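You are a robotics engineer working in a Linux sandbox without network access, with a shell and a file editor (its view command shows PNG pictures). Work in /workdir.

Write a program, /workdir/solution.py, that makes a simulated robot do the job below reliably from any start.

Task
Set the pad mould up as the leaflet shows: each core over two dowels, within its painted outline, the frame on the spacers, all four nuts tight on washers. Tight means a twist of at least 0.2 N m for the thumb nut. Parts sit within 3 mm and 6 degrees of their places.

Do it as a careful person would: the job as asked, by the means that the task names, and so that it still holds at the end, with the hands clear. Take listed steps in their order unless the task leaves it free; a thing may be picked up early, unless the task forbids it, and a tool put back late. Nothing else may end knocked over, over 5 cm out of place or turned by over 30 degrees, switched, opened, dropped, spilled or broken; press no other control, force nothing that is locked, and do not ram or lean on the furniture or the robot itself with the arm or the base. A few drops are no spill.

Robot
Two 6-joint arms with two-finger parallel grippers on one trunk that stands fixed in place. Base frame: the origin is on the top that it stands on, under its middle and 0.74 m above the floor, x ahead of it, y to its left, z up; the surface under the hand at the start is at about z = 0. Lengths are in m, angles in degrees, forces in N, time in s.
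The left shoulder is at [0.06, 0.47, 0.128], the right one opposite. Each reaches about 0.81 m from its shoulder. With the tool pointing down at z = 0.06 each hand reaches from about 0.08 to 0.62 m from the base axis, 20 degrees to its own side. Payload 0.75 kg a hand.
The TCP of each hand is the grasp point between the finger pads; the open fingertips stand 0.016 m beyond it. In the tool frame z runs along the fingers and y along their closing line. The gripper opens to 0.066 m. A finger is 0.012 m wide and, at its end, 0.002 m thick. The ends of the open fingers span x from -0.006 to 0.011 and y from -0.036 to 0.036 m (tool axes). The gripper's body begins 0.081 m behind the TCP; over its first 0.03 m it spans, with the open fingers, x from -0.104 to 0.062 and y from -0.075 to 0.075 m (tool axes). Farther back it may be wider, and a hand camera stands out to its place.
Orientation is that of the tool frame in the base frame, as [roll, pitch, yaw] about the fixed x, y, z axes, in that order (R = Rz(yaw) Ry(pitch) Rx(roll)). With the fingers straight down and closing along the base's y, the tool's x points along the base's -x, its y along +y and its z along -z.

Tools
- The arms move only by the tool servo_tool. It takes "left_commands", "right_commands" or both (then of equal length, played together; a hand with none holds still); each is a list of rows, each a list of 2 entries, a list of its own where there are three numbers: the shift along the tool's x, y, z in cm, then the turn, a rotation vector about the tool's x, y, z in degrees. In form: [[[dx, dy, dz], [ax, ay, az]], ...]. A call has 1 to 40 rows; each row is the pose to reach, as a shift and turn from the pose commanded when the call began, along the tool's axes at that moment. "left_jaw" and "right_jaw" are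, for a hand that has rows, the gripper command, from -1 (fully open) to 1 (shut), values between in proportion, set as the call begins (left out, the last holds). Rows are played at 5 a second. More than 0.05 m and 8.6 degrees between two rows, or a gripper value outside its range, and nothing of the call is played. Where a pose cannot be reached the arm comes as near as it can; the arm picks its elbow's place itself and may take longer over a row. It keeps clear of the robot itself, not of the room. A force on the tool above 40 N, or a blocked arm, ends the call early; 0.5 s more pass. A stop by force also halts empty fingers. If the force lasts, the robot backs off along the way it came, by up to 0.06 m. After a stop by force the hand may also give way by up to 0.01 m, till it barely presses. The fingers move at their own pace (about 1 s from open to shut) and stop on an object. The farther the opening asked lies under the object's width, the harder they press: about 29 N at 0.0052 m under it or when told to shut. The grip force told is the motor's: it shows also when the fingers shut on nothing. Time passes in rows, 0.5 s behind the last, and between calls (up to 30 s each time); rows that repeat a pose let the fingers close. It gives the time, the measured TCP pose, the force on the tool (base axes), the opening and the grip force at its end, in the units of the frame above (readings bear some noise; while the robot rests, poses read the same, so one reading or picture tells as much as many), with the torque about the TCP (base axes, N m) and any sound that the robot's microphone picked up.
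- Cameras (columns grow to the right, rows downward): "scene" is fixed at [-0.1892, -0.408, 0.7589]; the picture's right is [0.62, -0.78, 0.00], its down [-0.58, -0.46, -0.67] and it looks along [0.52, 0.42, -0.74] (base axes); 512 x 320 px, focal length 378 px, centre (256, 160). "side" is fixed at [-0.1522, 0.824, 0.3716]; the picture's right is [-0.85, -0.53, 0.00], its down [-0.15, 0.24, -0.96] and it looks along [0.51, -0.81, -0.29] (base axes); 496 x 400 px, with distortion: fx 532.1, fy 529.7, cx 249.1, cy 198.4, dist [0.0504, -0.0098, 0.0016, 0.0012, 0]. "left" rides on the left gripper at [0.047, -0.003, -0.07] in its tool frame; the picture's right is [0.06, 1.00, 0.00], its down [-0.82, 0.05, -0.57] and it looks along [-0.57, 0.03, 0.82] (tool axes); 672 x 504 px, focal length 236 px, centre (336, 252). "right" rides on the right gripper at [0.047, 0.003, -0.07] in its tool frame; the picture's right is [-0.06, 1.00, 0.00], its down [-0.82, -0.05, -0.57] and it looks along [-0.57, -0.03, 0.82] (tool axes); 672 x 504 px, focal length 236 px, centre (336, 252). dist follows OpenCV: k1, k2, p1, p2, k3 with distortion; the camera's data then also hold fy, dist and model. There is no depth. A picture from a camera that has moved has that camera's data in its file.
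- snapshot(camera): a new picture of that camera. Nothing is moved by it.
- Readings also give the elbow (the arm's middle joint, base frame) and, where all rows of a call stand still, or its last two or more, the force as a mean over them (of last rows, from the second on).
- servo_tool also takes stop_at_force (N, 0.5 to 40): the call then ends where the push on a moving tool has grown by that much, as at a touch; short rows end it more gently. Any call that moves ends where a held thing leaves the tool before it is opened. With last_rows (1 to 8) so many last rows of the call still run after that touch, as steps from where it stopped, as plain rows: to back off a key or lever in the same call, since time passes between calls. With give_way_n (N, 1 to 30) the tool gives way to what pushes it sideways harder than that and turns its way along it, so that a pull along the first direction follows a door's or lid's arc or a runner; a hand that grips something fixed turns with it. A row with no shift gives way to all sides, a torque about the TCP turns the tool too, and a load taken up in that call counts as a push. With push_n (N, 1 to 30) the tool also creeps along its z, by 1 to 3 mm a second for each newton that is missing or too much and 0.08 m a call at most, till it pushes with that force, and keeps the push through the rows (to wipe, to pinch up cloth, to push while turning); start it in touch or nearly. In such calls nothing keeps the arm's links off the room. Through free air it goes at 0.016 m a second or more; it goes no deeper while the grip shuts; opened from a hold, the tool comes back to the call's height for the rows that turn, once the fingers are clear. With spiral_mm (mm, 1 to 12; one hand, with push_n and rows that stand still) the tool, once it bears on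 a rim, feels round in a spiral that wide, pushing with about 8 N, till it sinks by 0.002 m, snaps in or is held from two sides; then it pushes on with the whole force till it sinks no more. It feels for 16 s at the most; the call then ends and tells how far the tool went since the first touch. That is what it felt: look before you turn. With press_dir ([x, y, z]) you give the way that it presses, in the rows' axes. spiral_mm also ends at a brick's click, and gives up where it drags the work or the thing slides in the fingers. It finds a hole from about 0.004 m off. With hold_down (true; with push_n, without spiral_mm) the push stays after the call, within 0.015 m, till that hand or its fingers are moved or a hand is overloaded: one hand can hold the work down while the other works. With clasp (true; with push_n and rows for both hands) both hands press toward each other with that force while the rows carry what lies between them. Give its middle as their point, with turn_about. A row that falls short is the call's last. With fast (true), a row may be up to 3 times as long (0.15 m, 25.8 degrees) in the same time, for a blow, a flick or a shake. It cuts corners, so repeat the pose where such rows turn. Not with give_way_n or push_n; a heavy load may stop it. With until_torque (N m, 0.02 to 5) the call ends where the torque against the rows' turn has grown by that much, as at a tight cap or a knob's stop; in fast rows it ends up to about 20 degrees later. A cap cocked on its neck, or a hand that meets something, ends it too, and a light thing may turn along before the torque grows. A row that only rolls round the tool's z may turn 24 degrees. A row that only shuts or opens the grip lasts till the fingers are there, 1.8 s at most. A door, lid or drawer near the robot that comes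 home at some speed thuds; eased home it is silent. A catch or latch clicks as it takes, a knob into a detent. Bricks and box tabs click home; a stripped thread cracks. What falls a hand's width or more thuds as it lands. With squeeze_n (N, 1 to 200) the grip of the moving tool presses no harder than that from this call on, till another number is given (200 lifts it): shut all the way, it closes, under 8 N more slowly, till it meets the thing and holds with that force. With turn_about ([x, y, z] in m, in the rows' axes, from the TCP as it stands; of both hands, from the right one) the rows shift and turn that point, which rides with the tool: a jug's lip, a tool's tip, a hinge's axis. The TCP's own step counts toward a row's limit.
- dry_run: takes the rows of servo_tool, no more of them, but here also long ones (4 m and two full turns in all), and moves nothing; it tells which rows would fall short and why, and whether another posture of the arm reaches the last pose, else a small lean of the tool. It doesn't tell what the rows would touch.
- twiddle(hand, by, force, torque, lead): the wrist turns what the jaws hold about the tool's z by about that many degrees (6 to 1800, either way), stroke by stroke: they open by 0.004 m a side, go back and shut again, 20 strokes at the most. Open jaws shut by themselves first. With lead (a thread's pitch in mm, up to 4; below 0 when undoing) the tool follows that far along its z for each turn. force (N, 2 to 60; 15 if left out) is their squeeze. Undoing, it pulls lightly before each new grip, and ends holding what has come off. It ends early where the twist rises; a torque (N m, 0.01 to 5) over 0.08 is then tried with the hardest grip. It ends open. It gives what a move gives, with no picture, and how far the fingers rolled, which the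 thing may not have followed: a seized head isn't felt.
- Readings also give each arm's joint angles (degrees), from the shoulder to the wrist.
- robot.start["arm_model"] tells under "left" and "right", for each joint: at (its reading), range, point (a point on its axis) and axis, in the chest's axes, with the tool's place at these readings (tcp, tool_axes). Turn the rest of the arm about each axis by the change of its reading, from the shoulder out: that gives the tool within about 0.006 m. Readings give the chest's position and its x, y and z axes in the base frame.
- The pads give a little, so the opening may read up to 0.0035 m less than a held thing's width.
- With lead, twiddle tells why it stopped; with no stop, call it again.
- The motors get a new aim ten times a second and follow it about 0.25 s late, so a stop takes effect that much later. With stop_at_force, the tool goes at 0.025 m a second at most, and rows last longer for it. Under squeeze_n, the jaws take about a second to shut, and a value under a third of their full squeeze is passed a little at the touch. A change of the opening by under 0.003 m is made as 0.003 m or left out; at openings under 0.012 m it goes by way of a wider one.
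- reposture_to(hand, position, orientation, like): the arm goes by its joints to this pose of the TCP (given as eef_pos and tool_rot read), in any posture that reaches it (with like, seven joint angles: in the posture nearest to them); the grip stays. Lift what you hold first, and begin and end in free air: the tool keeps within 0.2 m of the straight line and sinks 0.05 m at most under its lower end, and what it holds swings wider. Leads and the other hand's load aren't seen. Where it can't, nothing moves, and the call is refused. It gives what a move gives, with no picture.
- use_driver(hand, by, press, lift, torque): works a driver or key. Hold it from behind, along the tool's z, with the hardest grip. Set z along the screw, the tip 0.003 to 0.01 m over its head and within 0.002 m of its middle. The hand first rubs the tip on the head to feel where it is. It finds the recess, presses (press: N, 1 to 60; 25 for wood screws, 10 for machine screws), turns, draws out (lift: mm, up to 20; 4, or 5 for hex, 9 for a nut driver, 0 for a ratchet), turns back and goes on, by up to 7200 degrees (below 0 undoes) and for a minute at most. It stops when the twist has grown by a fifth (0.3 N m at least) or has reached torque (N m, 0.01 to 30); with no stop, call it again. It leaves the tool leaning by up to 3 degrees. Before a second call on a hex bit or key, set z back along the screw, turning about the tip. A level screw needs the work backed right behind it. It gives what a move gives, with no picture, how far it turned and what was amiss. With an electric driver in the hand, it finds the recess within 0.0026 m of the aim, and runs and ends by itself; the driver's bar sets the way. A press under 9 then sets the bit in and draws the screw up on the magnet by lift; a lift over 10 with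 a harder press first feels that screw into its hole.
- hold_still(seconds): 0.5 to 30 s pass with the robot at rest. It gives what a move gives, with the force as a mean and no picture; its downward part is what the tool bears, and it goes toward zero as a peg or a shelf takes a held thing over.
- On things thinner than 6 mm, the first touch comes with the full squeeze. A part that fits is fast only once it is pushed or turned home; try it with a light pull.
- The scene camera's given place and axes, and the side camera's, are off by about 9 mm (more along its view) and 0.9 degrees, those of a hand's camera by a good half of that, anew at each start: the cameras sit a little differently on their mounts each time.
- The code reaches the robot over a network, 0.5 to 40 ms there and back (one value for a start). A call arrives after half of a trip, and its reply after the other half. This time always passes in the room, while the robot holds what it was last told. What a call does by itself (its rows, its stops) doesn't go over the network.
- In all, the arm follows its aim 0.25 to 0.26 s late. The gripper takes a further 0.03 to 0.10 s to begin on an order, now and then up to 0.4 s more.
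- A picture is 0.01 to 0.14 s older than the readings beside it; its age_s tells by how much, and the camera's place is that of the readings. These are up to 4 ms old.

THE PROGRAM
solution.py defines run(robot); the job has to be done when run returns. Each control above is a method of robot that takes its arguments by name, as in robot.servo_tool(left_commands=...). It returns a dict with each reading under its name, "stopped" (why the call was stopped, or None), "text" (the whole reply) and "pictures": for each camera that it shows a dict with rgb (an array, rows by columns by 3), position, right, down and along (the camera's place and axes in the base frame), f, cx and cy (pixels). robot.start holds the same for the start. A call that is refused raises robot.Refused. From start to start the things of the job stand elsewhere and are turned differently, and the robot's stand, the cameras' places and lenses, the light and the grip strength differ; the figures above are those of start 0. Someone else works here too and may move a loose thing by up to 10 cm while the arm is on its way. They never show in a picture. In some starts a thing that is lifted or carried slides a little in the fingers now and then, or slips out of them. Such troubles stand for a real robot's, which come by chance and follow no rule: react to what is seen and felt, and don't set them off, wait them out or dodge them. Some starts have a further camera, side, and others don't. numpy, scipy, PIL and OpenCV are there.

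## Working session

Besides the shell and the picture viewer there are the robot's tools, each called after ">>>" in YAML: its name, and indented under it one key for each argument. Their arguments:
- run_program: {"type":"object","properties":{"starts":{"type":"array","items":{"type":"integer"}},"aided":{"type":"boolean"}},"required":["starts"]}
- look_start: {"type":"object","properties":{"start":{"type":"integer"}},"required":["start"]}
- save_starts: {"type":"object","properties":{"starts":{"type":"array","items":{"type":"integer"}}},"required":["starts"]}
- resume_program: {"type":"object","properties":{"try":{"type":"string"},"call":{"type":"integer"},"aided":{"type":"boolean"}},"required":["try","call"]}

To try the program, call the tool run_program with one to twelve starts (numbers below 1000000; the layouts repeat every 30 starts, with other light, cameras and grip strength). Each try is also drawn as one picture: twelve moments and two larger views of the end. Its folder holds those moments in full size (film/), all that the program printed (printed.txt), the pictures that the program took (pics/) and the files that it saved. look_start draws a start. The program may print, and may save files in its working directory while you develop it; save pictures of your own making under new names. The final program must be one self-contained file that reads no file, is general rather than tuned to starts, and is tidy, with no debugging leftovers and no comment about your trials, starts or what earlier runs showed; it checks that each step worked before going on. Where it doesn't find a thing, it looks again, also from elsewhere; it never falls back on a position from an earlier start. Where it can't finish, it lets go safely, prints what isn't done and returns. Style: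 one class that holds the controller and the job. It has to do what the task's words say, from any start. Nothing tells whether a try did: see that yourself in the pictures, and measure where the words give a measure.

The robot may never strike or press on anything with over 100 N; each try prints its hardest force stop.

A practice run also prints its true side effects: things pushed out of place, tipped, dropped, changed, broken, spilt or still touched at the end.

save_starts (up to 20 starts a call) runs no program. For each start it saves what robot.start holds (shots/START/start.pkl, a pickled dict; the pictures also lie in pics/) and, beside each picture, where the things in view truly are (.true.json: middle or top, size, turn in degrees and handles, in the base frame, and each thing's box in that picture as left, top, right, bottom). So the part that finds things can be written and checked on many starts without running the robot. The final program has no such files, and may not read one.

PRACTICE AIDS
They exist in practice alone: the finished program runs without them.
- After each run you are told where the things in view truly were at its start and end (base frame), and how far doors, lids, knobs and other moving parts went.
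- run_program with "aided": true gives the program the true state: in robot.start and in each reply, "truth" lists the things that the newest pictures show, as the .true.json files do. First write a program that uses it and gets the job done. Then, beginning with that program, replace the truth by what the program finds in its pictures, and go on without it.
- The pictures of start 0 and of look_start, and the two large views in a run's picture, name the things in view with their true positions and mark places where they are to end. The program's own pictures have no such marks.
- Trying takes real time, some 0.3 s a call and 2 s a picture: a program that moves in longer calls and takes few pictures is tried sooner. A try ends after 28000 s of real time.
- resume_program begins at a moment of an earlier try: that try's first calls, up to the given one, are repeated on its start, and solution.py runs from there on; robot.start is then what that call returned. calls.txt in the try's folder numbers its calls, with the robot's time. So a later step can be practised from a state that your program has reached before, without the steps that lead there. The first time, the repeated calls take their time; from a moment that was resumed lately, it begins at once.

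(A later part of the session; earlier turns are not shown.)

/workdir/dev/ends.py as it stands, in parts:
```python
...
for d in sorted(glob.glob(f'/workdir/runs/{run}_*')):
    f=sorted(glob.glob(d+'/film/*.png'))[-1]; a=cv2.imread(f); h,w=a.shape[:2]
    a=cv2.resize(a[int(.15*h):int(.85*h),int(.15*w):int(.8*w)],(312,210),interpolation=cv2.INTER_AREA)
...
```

View /workdir/v/t.png

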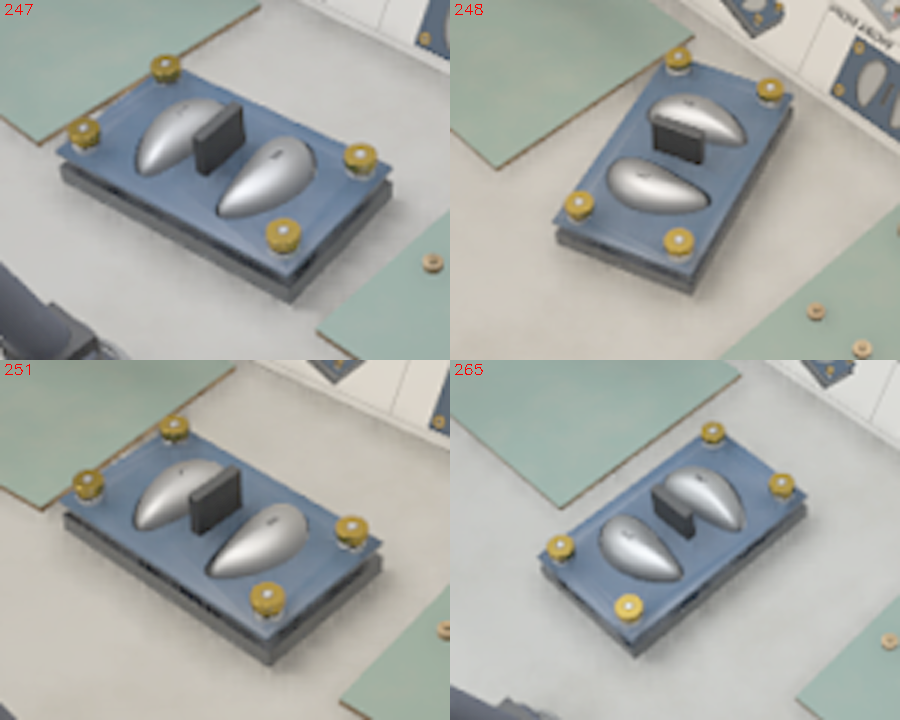

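>>> run_program:
  starts: [271,272,274,276,282,284,285,286,287,289,290,293]

```text
start 271: the program ran to its end; ended at 2381 s after 1296 calls; force stops 0; side effects: none; picture: runs/052_start271/film.png
truly, at the start (base frame, m): mould base middle [0.343, 0.107, 0.029], turned -97.0 degrees; left pad core middle [0.269, 0.327, 0.026], turned -180.0 degrees; right pad core middle [0.229, 0.494, 0.026], turned -100.0 degrees; clamp frame middle [0.484, 0.443, 0.032], turned -15.0 degrees; dowel pin middle [0.206, -0.11, 0.005], turned -69.0 degrees; spacer sleeve middle [0.361, -0.053, 0.008], turned -179.0 degrees; thick washer middle [0.323, -0.099, 0.018], turned 90.0 degrees; dowel pin middle [0.258, -0.107, 0.022], turned 61.0 degrees; spacer sleeve middle [0.483, -0.2, 0.014], turned -65.0 degrees; thick washer middle [0.323, -0.153, 0.018], turned 90.0 degrees; dowel pin middle [0.445, -0.182, 0.022], turned -166.0 degrees; spacer sleeve middle [0.481, -0.138, 0.014], turned -100.0 degrees; thick washer middle [0.323, -0.207, 0.018], turned 90.0 degrees; dowel pin middle [0.425, -0.248, 0.022], turned 162.0 degrees; spacer sleeve middle [0.44, -0.221, 0.014], turned -7.0 degrees; thick washer middle [0.323, -0.261, 0.018], turned 90.0 degrees
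truly, at the end (base frame, m): mould base middle [0.342, 0.106, 0.029], turned -97.0 degrees; left pad core middle [0.346, 0.153, 0.038], turned -97.0 degrees; right pad core middle [0.336, 0.059, 0.038], turned -97.0 degrees; clamp frame middle [0.341, 0.106, 0.055], turned -97.0 degrees; dowel pin middle [0.319, 0.064, 0.021], turned 5.0 degrees; spacer sleeve middle [0.404, 0.201, 0.026], turned -180.0 degrees; thick washer middle [0.303, 0.213, 0.04], turned -134.0 degrees; dowel pin middle [0.371, 0.15, 0.021], turned 168.0 degrees; spacer sleeve middle [0.304, 0.213, 0.026], turned 136.0 degrees; thick washer middle [0.403, 0.201, 0.04], turned -116.0 degrees; dowel pin middle [0.36, 0.057, 0.021], turned 8.0 degrees; spacer sleeve middle [0.379, -0.001, 0.026], turned 164.0 degrees; thick washer middle [0.379, -0.001, 0.04], turned -8.0 degrees; dowel pin middle [0.329, 0.153, 0.021], turned -79.0 degrees; spacer sleeve middle [0.28, 0.011, 0.026], turned 119.0 degrees; thick washer middle [0.281, 0.011, 0.04], turned -113.0 degrees
The mould is set up.

start 272: the program ran to its end; ended at 2229 s after 1262 calls; force stops 0; side effects: none; picture: runs/052_start272/film.png
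truly, at the start (base frame, m): mould base middle [0.251, 0.097, 0.029], turned -87.0 degrees; left pad core middle [0.286, 0.319, 0.026], turned 175.0 degrees; right pad core middle [0.277, 0.476, 0.026], turned 13.0 degrees; clamp frame middle [0.407, 0.395, 0.032], turned -90.0 degrees; dowel pin middle [0.393, -0.232, 0.022], turned 86.0 degrees; spacer sleeve middle [0.373, -0.099, 0.014], turned 10.0 degrees; thick washer middle [0.331, -0.118, 0.018], turned 91.0 degrees; dowel pin middle [0.415, -0.163, 0.022], turned -154.0 degrees; spacer sleeve middle [0.44, -0.24, 0.014], turned 54.0 degrees; thick washer middle [0.333, -0.172, 0.018], turned 91.0 degrees; dowel pin middle [0.365, -0.229, 0.022], turned -171.0 degrees; spacer sleeve middle [0.469, -0.204, 0.014], turned 96.0 degrees; thick washer middle [0.334, -0.226, 0.018], turned 91.0 degrees; dowel pin middle [0.494, -0.087, 0.022], turned -156.0 degrees; spacer sleeve middle [0.482, -0.135, 0.014], turned -28.0 degrees; thick washer middle [0.335, -0.28, 0.018], turned 91.0 degrees
truly, at the end (base frame, m): mould base middle [0.251, 0.098, 0.029], turned -87.0 degrees; left pad core middle [0.248, 0.146, 0.038], turned -86.0 degrees; right pad core middle [0.253, 0.051, 0.038], turned -87.0 degrees; clamp frame middle [0.25, 0.098, 0.055], turned -87.0 degrees; dowel pin middle [0.278, 0.053, 0.021], turned 80.0 degrees; spacer sleeve middle [0.195, 0.196, 0.026], turned -82.0 degrees; thick washer middle [0.194, 0.197, 0.04], turned -111.0 degrees; dowel pin middle [0.23, 0.142, 0.021], turned -93.0 degrees; spacer sleeve middle [0.307, -0.001, 0.026], turned -5.0 degrees; thick washer middle [0.295, 0.203, 0.04], turned 110.0 degrees; dowel pin middle [0.236, 0.052, 0.021], turned 158.0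 degrees; spacer sleeve middle [0.295, 0.202, 0.026], turned 101.0 degrees; thick washer middle [0.306, -0.002, 0.04], turned -8.0 degrees; thick washer middle [0.207, -0.007, 0.04], turned 15.0 degrees; thumb nut middle [0.195, 0.196, 0.05], turned 88.0 degrees; thumb nut middle [0.295, 0.202, 0.05], turned 110.0 degrees
The mould is set up.

start 274: the program ran to its end; ended at 2299 s after 1229 calls; force stops 0; side effects: none; picture: runs/052_start274/film.png
truly, at the start (base frame, m): mould base middle [0.297, 0.099, 0.029], turned -74.0 degrees; left pad core middle [0.219, 0.327, 0.026], turned -180.0 degrees; right pad core middle [0.24, 0.468, 0.026], turned 179.0 degrees; clamp frame middle [0.357, 0.395, 0.032], turned -90.0 degrees; dowel pin middle [0.394, -0.273, 0.022], turned 93.0 degrees; spacer sleeve middle [0.391, -0.061, 0.008], turned 1.0 degrees; thick washer middle [0.273, -0.099, 0.018], turned 90.0 degrees; dowel pin middle [0.229, -0.074, 0.022], turned 46.0 degrees; spacer sleeve middle [0.337, -0.153, 0.014], turned 90.0 degrees; thick washer middle [0.273, -0.153, 0.018], turned 90.0 degrees; dowel pin middle [0.371, -0.246, 0.022], turned -49.0 degrees; spacer sleeve middle [0.314, -0.236, 0.014], turned -30.0 degrees; thick washer middle [0.273, -0.207, 0.018], turned 90.0 degrees; dowel pin middle [0.352, -0.297, 0.014], turned 58.0 degrees; spacer sleeve middle [0.424, -0.285, 0.014], turned -143.0 degrees; thick washer middle [0.273, -0.261, 0.018], turned 90.0 degrees
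truly, at the end (base frame, m): mould base middle [0.297, 0.099, 0.029], turned -74.0 degrees; left pad core middle [0.284, 0.146, 0.038], turned -75.0 degrees; right pad core middle [0.31, 0.052, 0.038], turned -75.0 degrees; clamp frame middle [0.296, 0.099, 0.055], turned -75.0 degrees; spacer sleeve middle [0.317, 0.211, 0.026], turned 174.0 degrees; thick washer middle [0.221, 0.184, 0.04], turned -23.0 degrees; dowel pin middle [0.307, 0.151, 0.021], turned -164.0 degrees; thick washer middle [0.276, -0.013, 0.04], turned -12.0 degrees; dowel pin middle [0.333, 0.06, 0.021], turned 0.0 degrees; spacer sleeve middle [0.372, 0.015, 0.026], turned -124.0 degrees; thick washer middle [0.372, 0.014, 0.04], turned 47.0 degrees; dowel pin middle [0.267, 0.138, 0.021], turned 136.0 degrees; thick washer middle [0.317, 0.211, 0.04], turned 95.0 degrees; thumb nut middle [0.372, 0.014, 0.05], turned -87.0 degrees; thumb nut middle [0.318, 0.211, 0.05], turned 18.0 degrees; thumb nut middle [0.276, -0.012, 0.05], turned -69.0 degrees
The mould is set up.

start 276: the program ran to its end; ended at 2294 s after 1246 calls; force stops 0; side effects: none; picture: runs/052_start276/film.png
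truly, at the start (base frame, m): mould base middle [0.369, 0.09, 0.029], turned 96.0 degrees; left pad core middle [0.241, 0.32, 0.026], turned 176.0 degrees; right pad core middle [0.238, 0.459, 0.026], turned 10.0 degrees; clamp frame middle [0.443, 0.422, 0.032], turned 168.0 degrees; dowel pin middle [0.418, -0.17, 0.022], turned -142.0 degrees; spacer sleeve middle [0.405, -0.085, 0.014], turned 2.0 degrees; thick washer middle [0.323, -0.099, 0.018], turned 90.0 degrees; dowel pin middle [0.477, -0.175, 0.022], turned -94.0 degrees; spacer sleeve middle [0.445, -0.289, 0.014], turned 171.0 degrees; thick washer middle [0.323, -0.153, 0.018], turned 90.0 degrees; dowel pin middle [0.478, -0.056, 0.005], turned 20.0 degrees; spacer sleeve middle [0.468, -0.105, 0.014], turned 172.0 degrees; thick washer middle [0.323, -0.207, 0.018], turned 90.0 degrees; dowel pin middle [0.355, -0.154, 0.022], turned -52.0 degrees; spacer sleeve middle [0.269, -0.083, 0.014], turned -34.0 degrees; thick washer middle [0.323, -0.261, 0.018], turned 90.0 degrees
truly, at the end (base frame, m): mould base middle [0.368, 0.09, 0.029], turned 96.0 degrees; left pad core middle [0.372, 0.042, 0.038], turned 96.0 degrees; right pad core middle [0.363, 0.136, 0.038], turned 96.0 degrees; clamp frame middle [0.367, 0.091, 0.055], turned 96.0 degrees; dowel pin middle [0.349, 0.04, 0.021], turned 96.0 degrees; spacer sleeve middle [0.307, 0.186, 0.026], turned -34.0 degrees; thick washer middle [0.307, 0.186, 0.04], turned -114.0 degrees; dowel pin middle [0.39, 0.047, 0.021], turned -61.0 degrees; spacer sleeve middle [0.406, 0.197, 0.026], turned -98.0 degrees; thick washer middle [0.329, -0.017, 0.04], turned -32.0 degrees; spacer sleeve middle [0.329, -0.017, 0.026], turned 118.0 degrees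; thick washer middle [0.406, 0.197, 0.04], turned -143.0 degrees; dowel pin middle [0.339, 0.133, 0.021], turned 5.0 degrees; spacer sleeve middle [0.428, -0.006, 0.026], turned 0.0 degrees; thick washer middle [0.429, -0.006, 0.04], turned 77.0 degrees; thumb nut middle [0.307, 0.186, 0.05], turned 32.0 degrees
The mould is set up.

start 282: the program ran to its end; ended at 2360 s after 1323 calls; force stops 0; side effects: none; picture: runs/052_start282/film.png
truly, at the start (base frame, m): mould base middle [0.244, 0.103, 0.029], turned -162.0 degrees; left pad core middle [0.274, 0.313, 0.026], turned -180.0 degrees; right pad core middle [0.235, 0.437, 0.026], turned -173.0 degrees; clamp frame middle [0.412, 0.381, 0.032], turned -90.0 degrees; dowel pin middle [0.453, -0.238, 0.022], turned 69.0 degrees; spacer sleeve middle [0.389, -0.126, 0.014], turned -98.0 degrees; thick washer middle [0.323, -0.099, 0.018], turned 90.0 degrees; dowel pin middle [0.425, -0.264, 0.022], turned -47.0 degrees; spacer sleeve middle [0.458, -0.052, 0.008], turned 179.0 degrees; thick washer middle [0.323, -0.153, 0.018], turned 90.0 degrees; dowel pin middle [0.451, -0.1, 0.022], turned 7.0 degrees; spacer sleeve middle [0.386, -0.232, 0.014], turned 1.0 degrees; thick washer middle [0.323, -0.207, 0.018], turned 90.0 degrees; dowel pin middle [0.398, -0.156, 0.022], turned 64.0 degrees; spacer sleeve middle [0.422, -0.195, 0.014], turned -152.0 degrees; thick washer middle [0.323, -0.261, 0.018], turned 90.0 degrees
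truly, at the end (base frame, m): mould base middle [0.243, 0.103, 0.029], turned -163.0 degrees; left pad core middle [0.29, 0.118, 0.038], turned -163.0 degrees; right pad core middle [0.196, 0.089, 0.038], turned -163.0 degrees; clamp frame middle [0.244, 0.102, 0.055], turned -163.0 degrees; dowel pin middle [0.205, 0.066, 0.021], turned 145.0 degrees; spacer sleeve middle [0.326, 0.18, 0.026], turned -5.0 degrees; thick washer middle [0.326, 0.181, 0.04], turned 159.0 degrees; dowel pin middle [0.295, 0.094, 0.021], turned -13.0 degrees; spacer sleeve middle [0.355, 0.085, 0.026], turned 101.0 degrees; thick washer middle [0.161, 0.024, 0.04], turned -172.0 degrees; dowel pin middle [0.195, 0.106, 0.021], turned 80.0 degrees; spacer sleeve middle [0.161, 0.025, 0.026], turned 177.0 degrees; thick washer middle [0.131, 0.12, 0.04], turned -142.0 degrees; dowel pin middle [0.281, 0.134, 0.021], turned 36.0 degrees; spacer sleeve middle [0.131, 0.12, 0.026], turned -5.0 degrees; thick washer middle [0.355, 0.085, 0.04], turned 158.0 degrees
Trying again: the spacer isn't where it was.
Trying again: the washer sticks on its way down.
The mould is set up.

start 284: the program ran to its end; ended at 2297 s after 1268 calls; force stops 0; side effects: none; picture: runs/052_start284/film.png
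truly, at the start (base frame, m): mould base middle [0.293, 0.112, 0.029], turned 19.0 degrees; left pad core middle [0.269, 0.327, 0.026], turned -180.0 degrees; right pad core middle [0.244, 0.472, 0.026], turned 132.0 degrees; clamp frame middle [0.407, 0.395, 0.032], turned -90.0 degrees; dowel pin middle [0.426, -0.244, 0.022], turned -25.0 degrees; spacer sleeve middle [0.371, -0.049, 0.008], turned -3.0 degrees; thick washer middle [0.323, -0.099, 0.018], turned 90.0 degrees; dowel pin middle [0.399, -0.297, 0.014], turned -116.0 degrees; spacer sleeve middle [0.206, -0.073, 0.008], turned 91.0 degrees; thick washer middle [0.323, -0.153, 0.018], turned 90.0 degrees; dowel pin middle [0.222, -0.133, 0.022], turned 155.0 degrees; spacer sleeve middle [0.505, -0.242, 0.008], turned 95.0 degrees; thick washer middle [0.323, -0.207, 0.018], turned 90.0 degrees; dowel pin middle [0.392, -0.209, 0.022], turned -91.0 degrees; spacer sleeve middle [0.506, -0.184, 0.008], turned 84.0 degrees; thick washer middle [0.323, -0.261, 0.018], turned 90.0 degrees
truly, at the end (base frame, m): mould base middle [0.293, 0.112, 0.029], turned 19.0 degrees; left pad core middle [0.248, 0.096, 0.038], turned 19.0 degrees; right pad core middle [0.337, 0.128, 0.038], turned 19.0 degrees; clamp frame middle [0.293, 0.111, 0.055], turned 19.0 degrees; dowel pin middle [0.341, 0.109, 0.021], turned 56.0 degrees; spacer sleeve middle [0.213, 0.032, 0.026], turned 41.0 degrees; thick washer middle [0.212, 0.031, 0.04], turned -155.0 degrees; dowel pin middle [0.329, 0.15, 0.021], turned -6.0 degrees; spacer sleeve middle [0.18, 0.126, 0.026], turned 160.0 degrees; thick washer middle [0.405, 0.098, 0.04], turned 84.0 degrees; dowel pin middle [0.24, 0.119, 0.021], turned -165.0 degrees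; spacer sleeve middle [0.373, 0.192, 0.026], turned -139.0 degrees; thick washer middle [0.18, 0.126, 0.04], turned 166.0 degrees; dowel pin middle [0.256, 0.08, 0.021], turned 71.0 degrees; spacer sleeve middle [0.405, 0.097, 0.026], turned -48.0 degrees; thick washer middle [0.373, 0.193, 0.04], turned -173.0 degrees
Trying again: the thumb nut isn't where it was.
The mould is set up.

start 285: the program ran to its end; ended at 2066 s after 1100 calls; force stops 0; side effects: none; picture: runs/052_start285/film.png
truly, at the start (base frame, m): mould base middle [0.285, 0.089, 0.029], turned -91.0 degrees; left pad core middle [0.269, 0.327, 0.026], turned -180.0 degrees; right pad core middle [0.241, 0.431, 0.026], turned -82.0 degrees; clamp frame middle [0.407, 0.395, 0.032], turned -90.0 degrees; dowel pin middle [0.479, -0.272, 0.022], turned -43.0 degrees; spacer sleeve middle [0.413, -0.142, 0.014], turned -143.0 degrees; thick washer middle [0.323, -0.099, 0.018], turned 90.0 degrees; dowel pin middle [0.355, -0.208, 0.022], turned 90.0 degrees; spacer sleeve middle [0.309, -0.06, 0.009], turned 151.0 degrees; thick washer middle [0.323, -0.153, 0.018], turned 90.0 degrees; dowel pin middle [0.487, -0.079, 0.022], turned -42.0 degrees; spacer sleeve middle [0.241, -0.143, 0.014], turned 128.0 degrees; thick washer middle [0.323, -0.207, 0.018], turned 90.0 degrees; dowel pin middle [0.288, -0.13, 0.022], turned 147.0 degrees; spacer sleeve middle [0.396, -0.281, 0.014], turned -61.0 degrees; thick washer middle [0.323, -0.261, 0.018], turned 90.0 degrees
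truly, at the end (base frame, m): mould base middle [0.285, 0.089, 0.029], turned -91.0 degrees; left pad core middle [0.286, 0.137, 0.038], turned -92.0 degrees; right pad core middle [0.284, 0.041, 0.038], turned -91.0 degrees; clamp frame middle [0.286, 0.088, 0.055], turned -91.0 degrees; dowel pin middle [0.308, 0.041, 0.021], turned -57.0 degrees; spacer sleeve middle [0.337, 0.19, 0.026], turned -85.0 degrees; thick washer middle [0.237, 0.192, 0.04], turned -150.0 degrees; dowel pin middle [0.266, 0.044, 0.021], turned -70.0 degrees; spacer sleeve middle [0.237, 0.191, 0.026], turned -38.0 degrees; thick washer middle [0.337, 0.19, 0.04], turned -159.0 degrees; dowel pin middle [0.268, 0.134, 0.021], turned 10.0 degrees; spacer sleeve middle [0.332, -0.014, 0.026], turned 35.0 degrees; thick washer middle [0.233, -0.013, 0.04], turned -129.0 degrees; dowel pin middle [0.31, 0.136, 0.021], turned -120.0 degrees; spacer sleeve middle [0.233, -0.013, 0.026], turned 98.0 degrees; thick washer middle [0.333, -0.015, 0.04], turned 19.0 degrees
The mould is set up.

start 286: the program ran to its end; ended at 2315 s after 1283 calls; force stops 0; side effects: none; picture: runs/052_start286/film.png
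truly, at the start (base frame, m): mould base middle [0.332, 0.063, 0.029], turned 15.0 degrees; left pad core middle [0.266, 0.265, 0.026], turned 99.0 degrees; right pad core middle [0.257, 0.402, 0.026], turned 56.0 degrees; clamp frame middle [0.41, 0.356, 0.032], turned -88.0 degrees; dowel pin middle [0.457, -0.236, 0.022], turned -158.0 degrees; spacer sleeve middle [0.413, -0.084, 0.014], turned -124.0 degrees; thick washer middle [0.323, -0.099, 0.018], turned 90.0 degrees; dowel pin middle [0.499, -0.14, 0.014], turned -51.0 degrees; spacer sleeve middle [0.389, -0.19, 0.014], turned -35.0 degrees; thick washer middle [0.323, -0.153, 0.018], turned 90.0 degrees; dowel pin middle [0.468, -0.267, 0.022], turned -164.0 degrees; spacer sleeve middle [0.42, -0.236, 0.014], turned -27.0 degrees; thick washer middle [0.323, -0.207, 0.018], turned 90.0 degrees; dowel pin middle [0.356, -0.271, 0.022], turned 68.0 degrees; spacer sleeve middle [0.469, -0.176, 0.014], turned -7.0 degrees; thick washer middle [0.323, -0.261, 0.018], turned 90.0 degrees
truly, at the end (base frame, m): mould base middle [0.332, 0.064, 0.029], turned 15.0 degrees; left pad core middle [0.286, 0.051, 0.038], turned 16.0 degrees; right pad core middle [0.377, 0.076, 0.038], turned 15.0 degrees; clamp frame middle [0.331, 0.064, 0.055], turned 15.0 degrees; dowel pin middle [0.37, 0.099, 0.021], turned 177.0 degrees; spacer sleeve middle [0.417, 0.139, 0.026], turned -7.0 degrees; thick washer middle [0.417, 0.139, 0.04], turned 171.0 degrees; dowel pin middle [0.28, 0.074, 0.021], turned 17.0 degrees; spacer sleeve middle [0.246, -0.012, 0.026], turned 112.0 degrees; thick washer middle [0.444, 0.042, 0.04], turned 87.0 degrees; spacer sleeve middle [0.443, 0.042, 0.026], turned 20.0 degrees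; thick washer middle [0.22, 0.085, 0.04], turned 169.0 degrees; dowel pin middle [0.293, 0.034, 0.021], turned -115.0 degrees; spacer sleeve middle [0.22, 0.084, 0.026], turned 38.0 degrees; thick washer middle [0.246, -0.012, 0.04], turned -114.0 degrees; thumb nut middle [0.417, 0.139, 0.05], turned 142.0 degrees
Trying again: the spacer isn't between the fingers.
Trying again: the right arm stopped: stopped in row 6 (right hand): the held thing left the tool; the commanded pose is now the measured one.
The mould is set up.

start 287: the program ran to its end; ended at 2362 s after 1341 calls; force stops 0; side effects: none; picture: runs/052_start287/film.png
truly, at the start (base frame, m): mould base middle [0.241, 0.073, 0.029], turned -172.0 degrees; left pad core middle [0.261, 0.294, 0.026], turned -127.0 degrees; right pad core middle [0.248, 0.49, 0.026], turned -111.0 degrees; clamp frame middle [0.474, 0.435, 0.032], turned 7.0 degrees; dowel pin middle [0.411, -0.225, 0.022], turned 10.0 degrees; spacer sleeve middle [0.436, -0.01, 0.006], turned 119.0 degrees; thick washer middle [0.323, -0.099, 0.018], turned 90.0 degrees; dowel pin middle [0.411, -0.262, 0.022], turned -49.0 degrees; spacer sleeve middle [0.429, -0.158, 0.014], turned 157.0 degrees; thick washer middle [0.323, -0.153, 0.018], turned 90.0 degrees; dowel pin middle [0.221, -0.061, 0.014], turned -41.0 degrees; spacer sleeve middle [0.489, -0.206, 0.014], turned -33.0 degrees; thick washer middle [0.323, -0.207, 0.018], turned 90.0 degrees; dowel pin middle [0.292, -0.146, 0.022], turned 105.0 degrees; spacer sleeve middle [0.468, -0.054, 0.008], turned 173.0 degrees; thick washer middle [0.323, -0.261, 0.018], turned 90.0 degrees
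truly, at the end (base frame, m): mould base middle [0.24, 0.075, 0.029], turned -173.0 degrees; left pad core middle [0.288, 0.08, 0.038], turned -174.0 degrees; right pad core middle [0.194, 0.068, 0.038], turned -173.0 degrees; clamp frame middle [0.24, 0.074, 0.055], turned -173.0 degrees; dowel pin middle [0.29, 0.056, 0.021], turned -68.0 degrees; spacer sleeve middle [0.335, 0.136, 0.026], turned -177.0 degrees; thick washer middle [0.335, 0.136, 0.04], turned 162.0 degrees; dowel pin middle [0.197, 0.045, 0.021], turned 93.0 degrees; spacer sleeve middle [0.133, 0.111, 0.026], turned 102.0 degrees; thick washer middle [0.145, 0.012, 0.04], turned -167.0 degrees; dowel pin middle [0.283, 0.098, 0.021], turned -24.0 degrees; spacer sleeve middle [0.146, 0.012, 0.026], turned 74.0 degrees; thick washer middle [0.133, 0.112, 0.04], turned 154.0 degrees; dowel pin middle [0.194, 0.087, 0.021], turned -88.0 degrees; spacer sleeve middle [0.348, 0.037, 0.026], turned -16.0 degrees; thick washer middle [0.348, 0.038, 0.04], turned 64.0 degrees
The mould is set up.

start 289: the program ran to its end; ended at 2389 s after 1327 calls; force stops 0; side effects: none; picture: runs/052_start289/film.png
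truly, at the start (base frame, m): mould base middle [0.307, 0.047, 0.029], turned 10.0 degrees; left pad core middle [0.261, 0.308, 0.026], turned 128.0 degrees; right pad core middle [0.228, 0.479, 0.026], turned -128.0 degrees; clamp frame middle [0.404, 0.395, 0.032], turned -86.0 degrees; dowel pin middle [0.508, -0.275, 0.005], turned -104.0 degrees; spacer sleeve middle [0.363, -0.089, 0.014], turned 164.0 degrees; thick washer middle [0.323, -0.099, 0.018], turned 90.0 degrees; dowel pin middle [0.497, -0.184, 0.014], turned -56.0 degrees; spacer sleeve middle [0.44, -0.278, 0.014], turned 10.0 degrees; thick washer middle [0.323, -0.153, 0.018], turned 90.0 degrees; dowel pin middle [0.504, -0.102, 0.009], turned 92.0 degrees; spacer sleeve middle [0.481, -0.145, 0.014], turned -68.0 degrees; thick washer middle [0.323, -0.207, 0.018], turned 90.0 degrees; dowel pin middle [0.402, -0.206, 0.022], turned -116.0 degrees; spacer sleeve middle [0.287, -0.086, 0.014], turned 23.0 degrees; thick washer middle [0.323, -0.261, 0.018], turned 90.0 degrees
truly, at the end (base frame, m): mould base middle [0.307, 0.047, 0.029], turned 10.0 degrees; left pad core middle [0.261, 0.039, 0.038], turned 10.0 degrees; right pad core middle [0.354, 0.054, 0.038], turned 10.0 degrees; clamp frame middle [0.308, 0.048, 0.055], turned 10.0 degrees; dowel pin middle [0.349, 0.079, 0.021], turned -170.0 degrees; spacer sleeve middle [0.215, -0.02, 0.026], turned -56.0 degrees; thick washer middle [0.215, -0.019, 0.04], turned -157.0 degrees; dowel pin middle [0.266, 0.022, 0.021], turned 34.0 degrees; spacer sleeve middle [0.199, 0.079, 0.026], turned 105.0 degrees; thick washer middle [0.4, 0.113, 0.04], turned 167.0 degrees; dowel pin middle [0.354, 0.037, 0.021], turned 164.0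 degrees; spacer sleeve middle [0.416, 0.014, 0.026], turned -62.0 degrees; thick washer middle [0.199, 0.079, 0.04], turned -163.0 degrees; dowel pin middle [0.257, 0.063, 0.021], turned -42.0 degrees; spacer sleeve middle [0.399, 0.114, 0.026], turned 92.0 degrees; thick washer middle [0.416, 0.015, 0.04], turned 91.0 degrees
Trying again: the thumb nut isn't where it was.
The mould is set up.

start 290: the program ran to its end; ended at 2410 s after 1328 calls; force stops 0; side effects: none; picture: runs/052_start290/film.png
truly, at the start (base frame, m): mould base middle [0.356, 0.093, 0.029], turned 123.0 degrees; left pad core middle [0.267, 0.332, 0.026], turned 177.0 degrees; right pad core middle [0.231, 0.446, 0.026], turned -64.0 degrees; clamp frame middle [0.408, 0.393, 0.032], turned -93.0 degrees; dowel pin middle [0.38, -0.3, 0.014], turned 53.0 degrees; spacer sleeve middle [0.366, -0.085, 0.014], turned -132.0 degrees; thick washer middle [0.323, -0.099, 0.018], turned 90.0 degrees; dowel pin middle [0.504, -0.269, 0.005], turned 91.0 degrees; spacer sleeve middle [0.282, -0.143, 0.014], turned -20.0 degrees; thick washer middle [0.323, -0.153, 0.018], turned 90.0 degrees; dowel pin middle [0.477, -0.096, 0.022], turned -145.0 degrees; spacer sleeve middle [0.383, -0.188, 0.014], turned 89.0 degrees; thick washer middle [0.323, -0.207, 0.018], turned 90.0 degrees; dowel pin middle [0.465, -0.3, 0.014], turned -132.0 degrees; spacer sleeve middle [0.487, -0.192, 0.014], turned -177.0 degrees; thick washer middle [0.323, -0.261, 0.018], turned 90.0 degrees
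truly, at the end (base frame, m): mould base middle [0.356, 0.093, 0.029], turned 123.0 degrees; left pad core middle [0.382, 0.054, 0.038], turned 123.0 degrees; right pad core middle [0.329, 0.135, 0.038], turned 123.0 degrees; clamp frame middle [0.356, 0.094, 0.055], turned 123.0 degrees; dowel pin middle [0.361, 0.041, 0.021], turned -44.0 degrees; spacer sleeve middle [0.453, 0.035, 0.026], turned -94.0 degrees; thick washer middle [0.453, 0.035, 0.04], turned 115.0 degrees; dowel pin middle [0.346, 0.141, 0.021], turned -172.0 degrees; spacer sleeve middle [0.258, 0.151, 0.026], turned 37.0 degrees; thick washer middle [0.259, 0.152, 0.04], turned 113.0 degrees; dowel pin middle [0.31, 0.12, 0.021], turned -70.0 degrees; spacer sleeve middle [0.342, 0.206, 0.026], turned -140.0 degrees; thick washer middle [0.343, 0.206, 0.04], turned -85.0 degrees; dowel pin middle [0.395, 0.066, 0.021], turned -124.0 degrees; spacer sleeve middle [0.369, -0.02, 0.026], turned 99.0 degrees; thick washer middle [0.369, -0.019, 0.04], turned 15.0 degrees
Trying again: the spacer isn't between the fingers.
The mould is set up.

start 293: the program ran to its end; ended at 2302 s after 1276 calls; force stops 0; side effects: none; picture: runs/052_start293/film.png
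truly, at the start (base frame, m): mould base middle [0.23, 0.093, 0.029], turned 52.0 degrees; left pad core middle [0.238, 0.312, 0.026], turned -171.0 degrees; right pad core middle [0.221, 0.485, 0.026], turned -133.0 degrees; clamp frame middle [0.357, 0.395, 0.032], turned -90.0 degrees; dowel pin middle [0.354, -0.275, 0.022], turned 167.0 degrees; spacer sleeve middle [0.311, -0.072, 0.014], turned 113.0 degrees; thick washer middle [0.273, -0.099, 0.018], turned 90.0 degrees; dowel pin middle [0.426, -0.209, 0.022], turned 164.0 degrees; spacer sleeve middle [0.431, -0.262, 0.014], turned -86.0 degrees; thick washer middle [0.273, -0.153, 0.018], turned 90.0 degrees; dowel pin middle [0.409, -0.049, 0.005], turned 2.0 degrees; spacer sleeve middle [0.214, -0.129, 0.014], turned -149.0 degrees; thick washer middle [0.273, -0.207, 0.018], turned 90.0 degrees; dowel pin middle [0.424, -0.134, 0.022], turned -114.0 degrees; spacer sleeve middle [0.439, -0.101, 0.014], turned 174.0 degrees; thick washer middle [0.273, -0.261, 0.018], turned 90.0 degrees
truly, at the end (base frame, m): mould base middle [0.229, 0.094, 0.029], turned 52.0 degrees; left pad core middle [0.2, 0.057, 0.038], turned 52.0 degrees; right pad core middle [0.259, 0.132, 0.038], turned 52.0 degrees; clamp frame middle [0.229, 0.095, 0.055], turned 52.0 degrees; dowel pin middle [0.181, 0.072, 0.021], turned -73.0 degrees; spacer sleeve middle [0.206, -0.017, 0.026], turned 56.0 degrees; thick washer middle [0.253, 0.205, 0.04], turned -167.0 degrees; dowel pin middle [0.239, 0.146, 0.021], turned -92.0 degrees; spacer sleeve middle [0.331, 0.143, 0.026], turned 38.0 degrees; thick washer middle [0.206, -0.016, 0.04], turned -18.0 degrees; dowel pin middle [0.271, 0.119, 0.021], turned 138.0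 degrees; spacer sleeve middle [0.253, 0.205, 0.026], turned -156.0 degrees; thick washer middle [0.127, 0.045, 0.04], turned 171.0 degrees; dowel pin middle [0.216, 0.048, 0.021], turned 157.0 degrees; spacer sleeve middle [0.127, 0.045, 0.026], turned 154.0 degrees; thick washer middle [0.332, 0.144, 0.04], turned 164.0 degrees
Trying again: the thumb nut isn't where it was.
The mould is set up.
```

```bash
cd /workdir && python3 - <<'E'
import glob,cv2,numpy as np
A=[]
for d in sorted(glob.glob('runs/052_*')):
    a=cv2.imread(sorted(glob.glob(d+'/film/*.png'))[-1]); h,w=a.shape[:2]
    f=a.astype(int); m=((f[...,0]-f[...,2])>0.35*f[...,0])&(f[...,0]>50)&(f[...,0]>f[...,1]+12)
    m=cv2.morphologyEx(m.astype('u1'),cv2.MORPH_CLOSE,np.ones((9,9),'u1'))
    n,lab,st,c=cv2.connectedComponentsWithStats(m); k=1+np.argmax(st[1:,4])
    p=cv2.getRectSubPix(a,(int(.27*w),int(.2*w)),tuple(map(float,c[k])))
    p=(255*(cv2.resize(p,(351,260),interpolation=cv2.INTER_CUBIC)/255)**.65).astype('u1')
    cv2.putText(p,d.split('start')[-1],(3,15),0,.5,(0,0,255),1); A.append(p)
cv2.imwrite('v/ends2.png',np.vstack([np.hstack(A[i:i+4]) for i in range(0,12,4)]))
E
cmp solution.py dev/final_051.py && echo same; grep -n -i "open(\|pickle\|truth\|self.note\|self.shown\|self.tag\|self.state\|start [0-9]\|trial\|debug" solution.py; grep -n "^import\|^from\|^class" solution.py
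```

```text
same
8:from collections import Counter
9:from contextlib import suppress
10:from functools import partial
11:from itertools import groupby
13:import cv2
14:import numpy as np
15:from scipy.optimize import least_squares
16:from scipy.spatial.transform import Rotation
23:class Record:
30:class Trouble(Exception):
34:class Stuck(Exception):
666:class MouldSetter:
```

View /workdir/v/ends2.png

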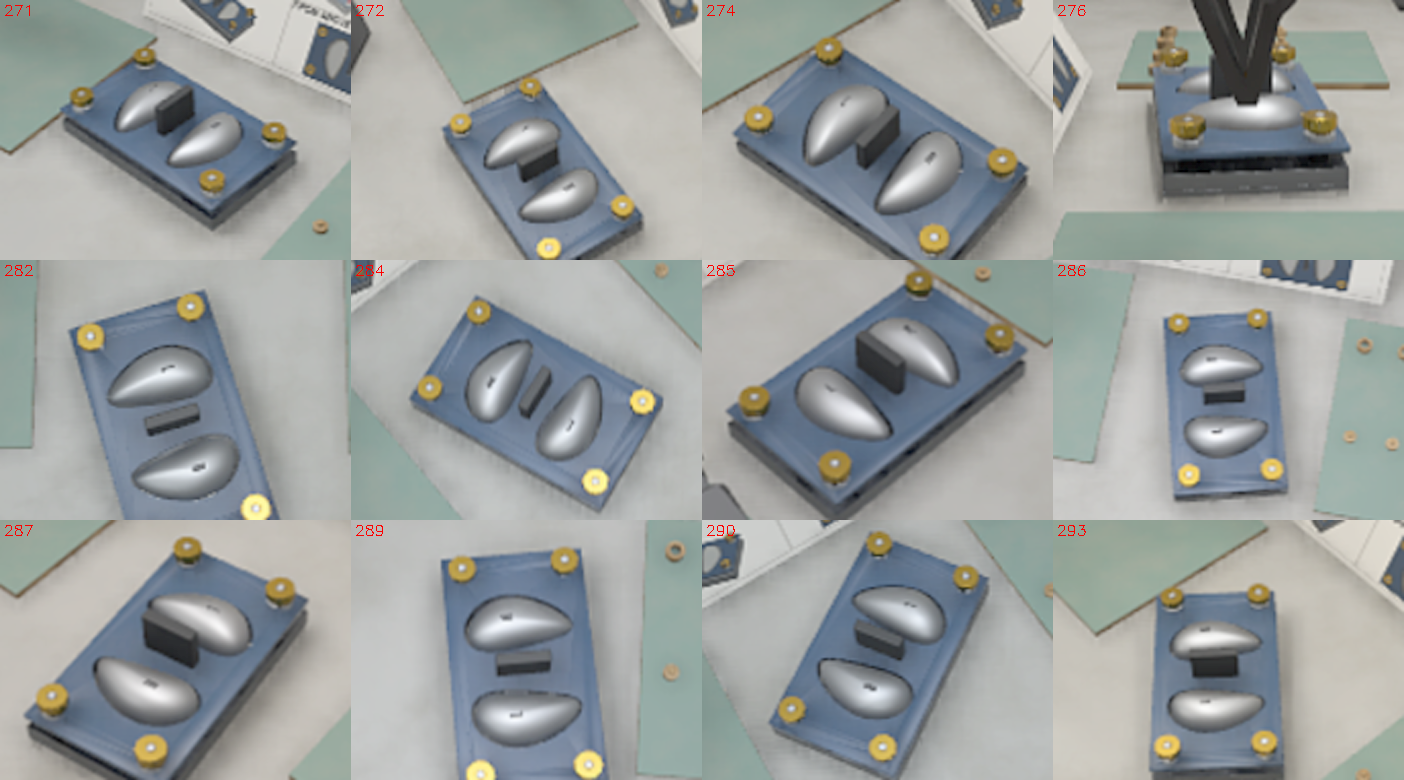

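```bash
cd /workdir && cp "$(ls runs/052_start282/film/*.png | tail -1)" v/t.png; grep -c "held thing left" runs/05[12]_*/printed.txt | grep -v ":0"; grep -h "Trying" runs/05[12]_*/printed.txt | cut -c1-60 | sort | uniq -c
```

```text
runs/051_start248/printed.txt:1
runs/051_start251/printed.txt:2
runs/052_start286/printed.txt:1
      1 Trying again: the left arm stopped: stopped in row 5 (left h
      1 Trying again: the left arm stopped: stopped in row 7 (left h
      2 Trying again: the right arm stopped: stopped in row 6 (right
      2 Trying again: the spacer isn't between the fingers.
      2 Trying again: the spacer isn't where it was.
      4 Trying again: the thumb nut isn't where it was.
      2 Trying again: the washer can't be put there as it is held.
      1 Trying again: the washer sticks on its way down.
```

View /workdir/v/t.png

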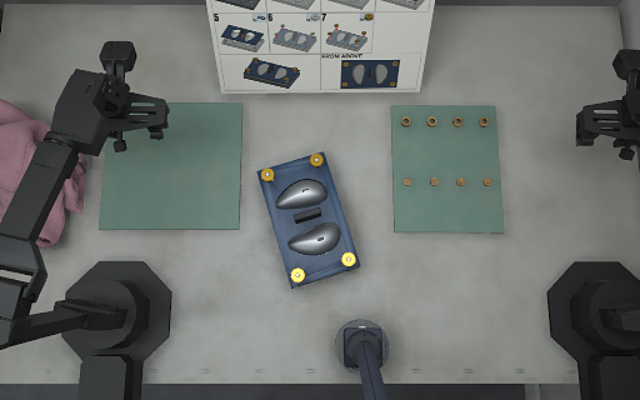

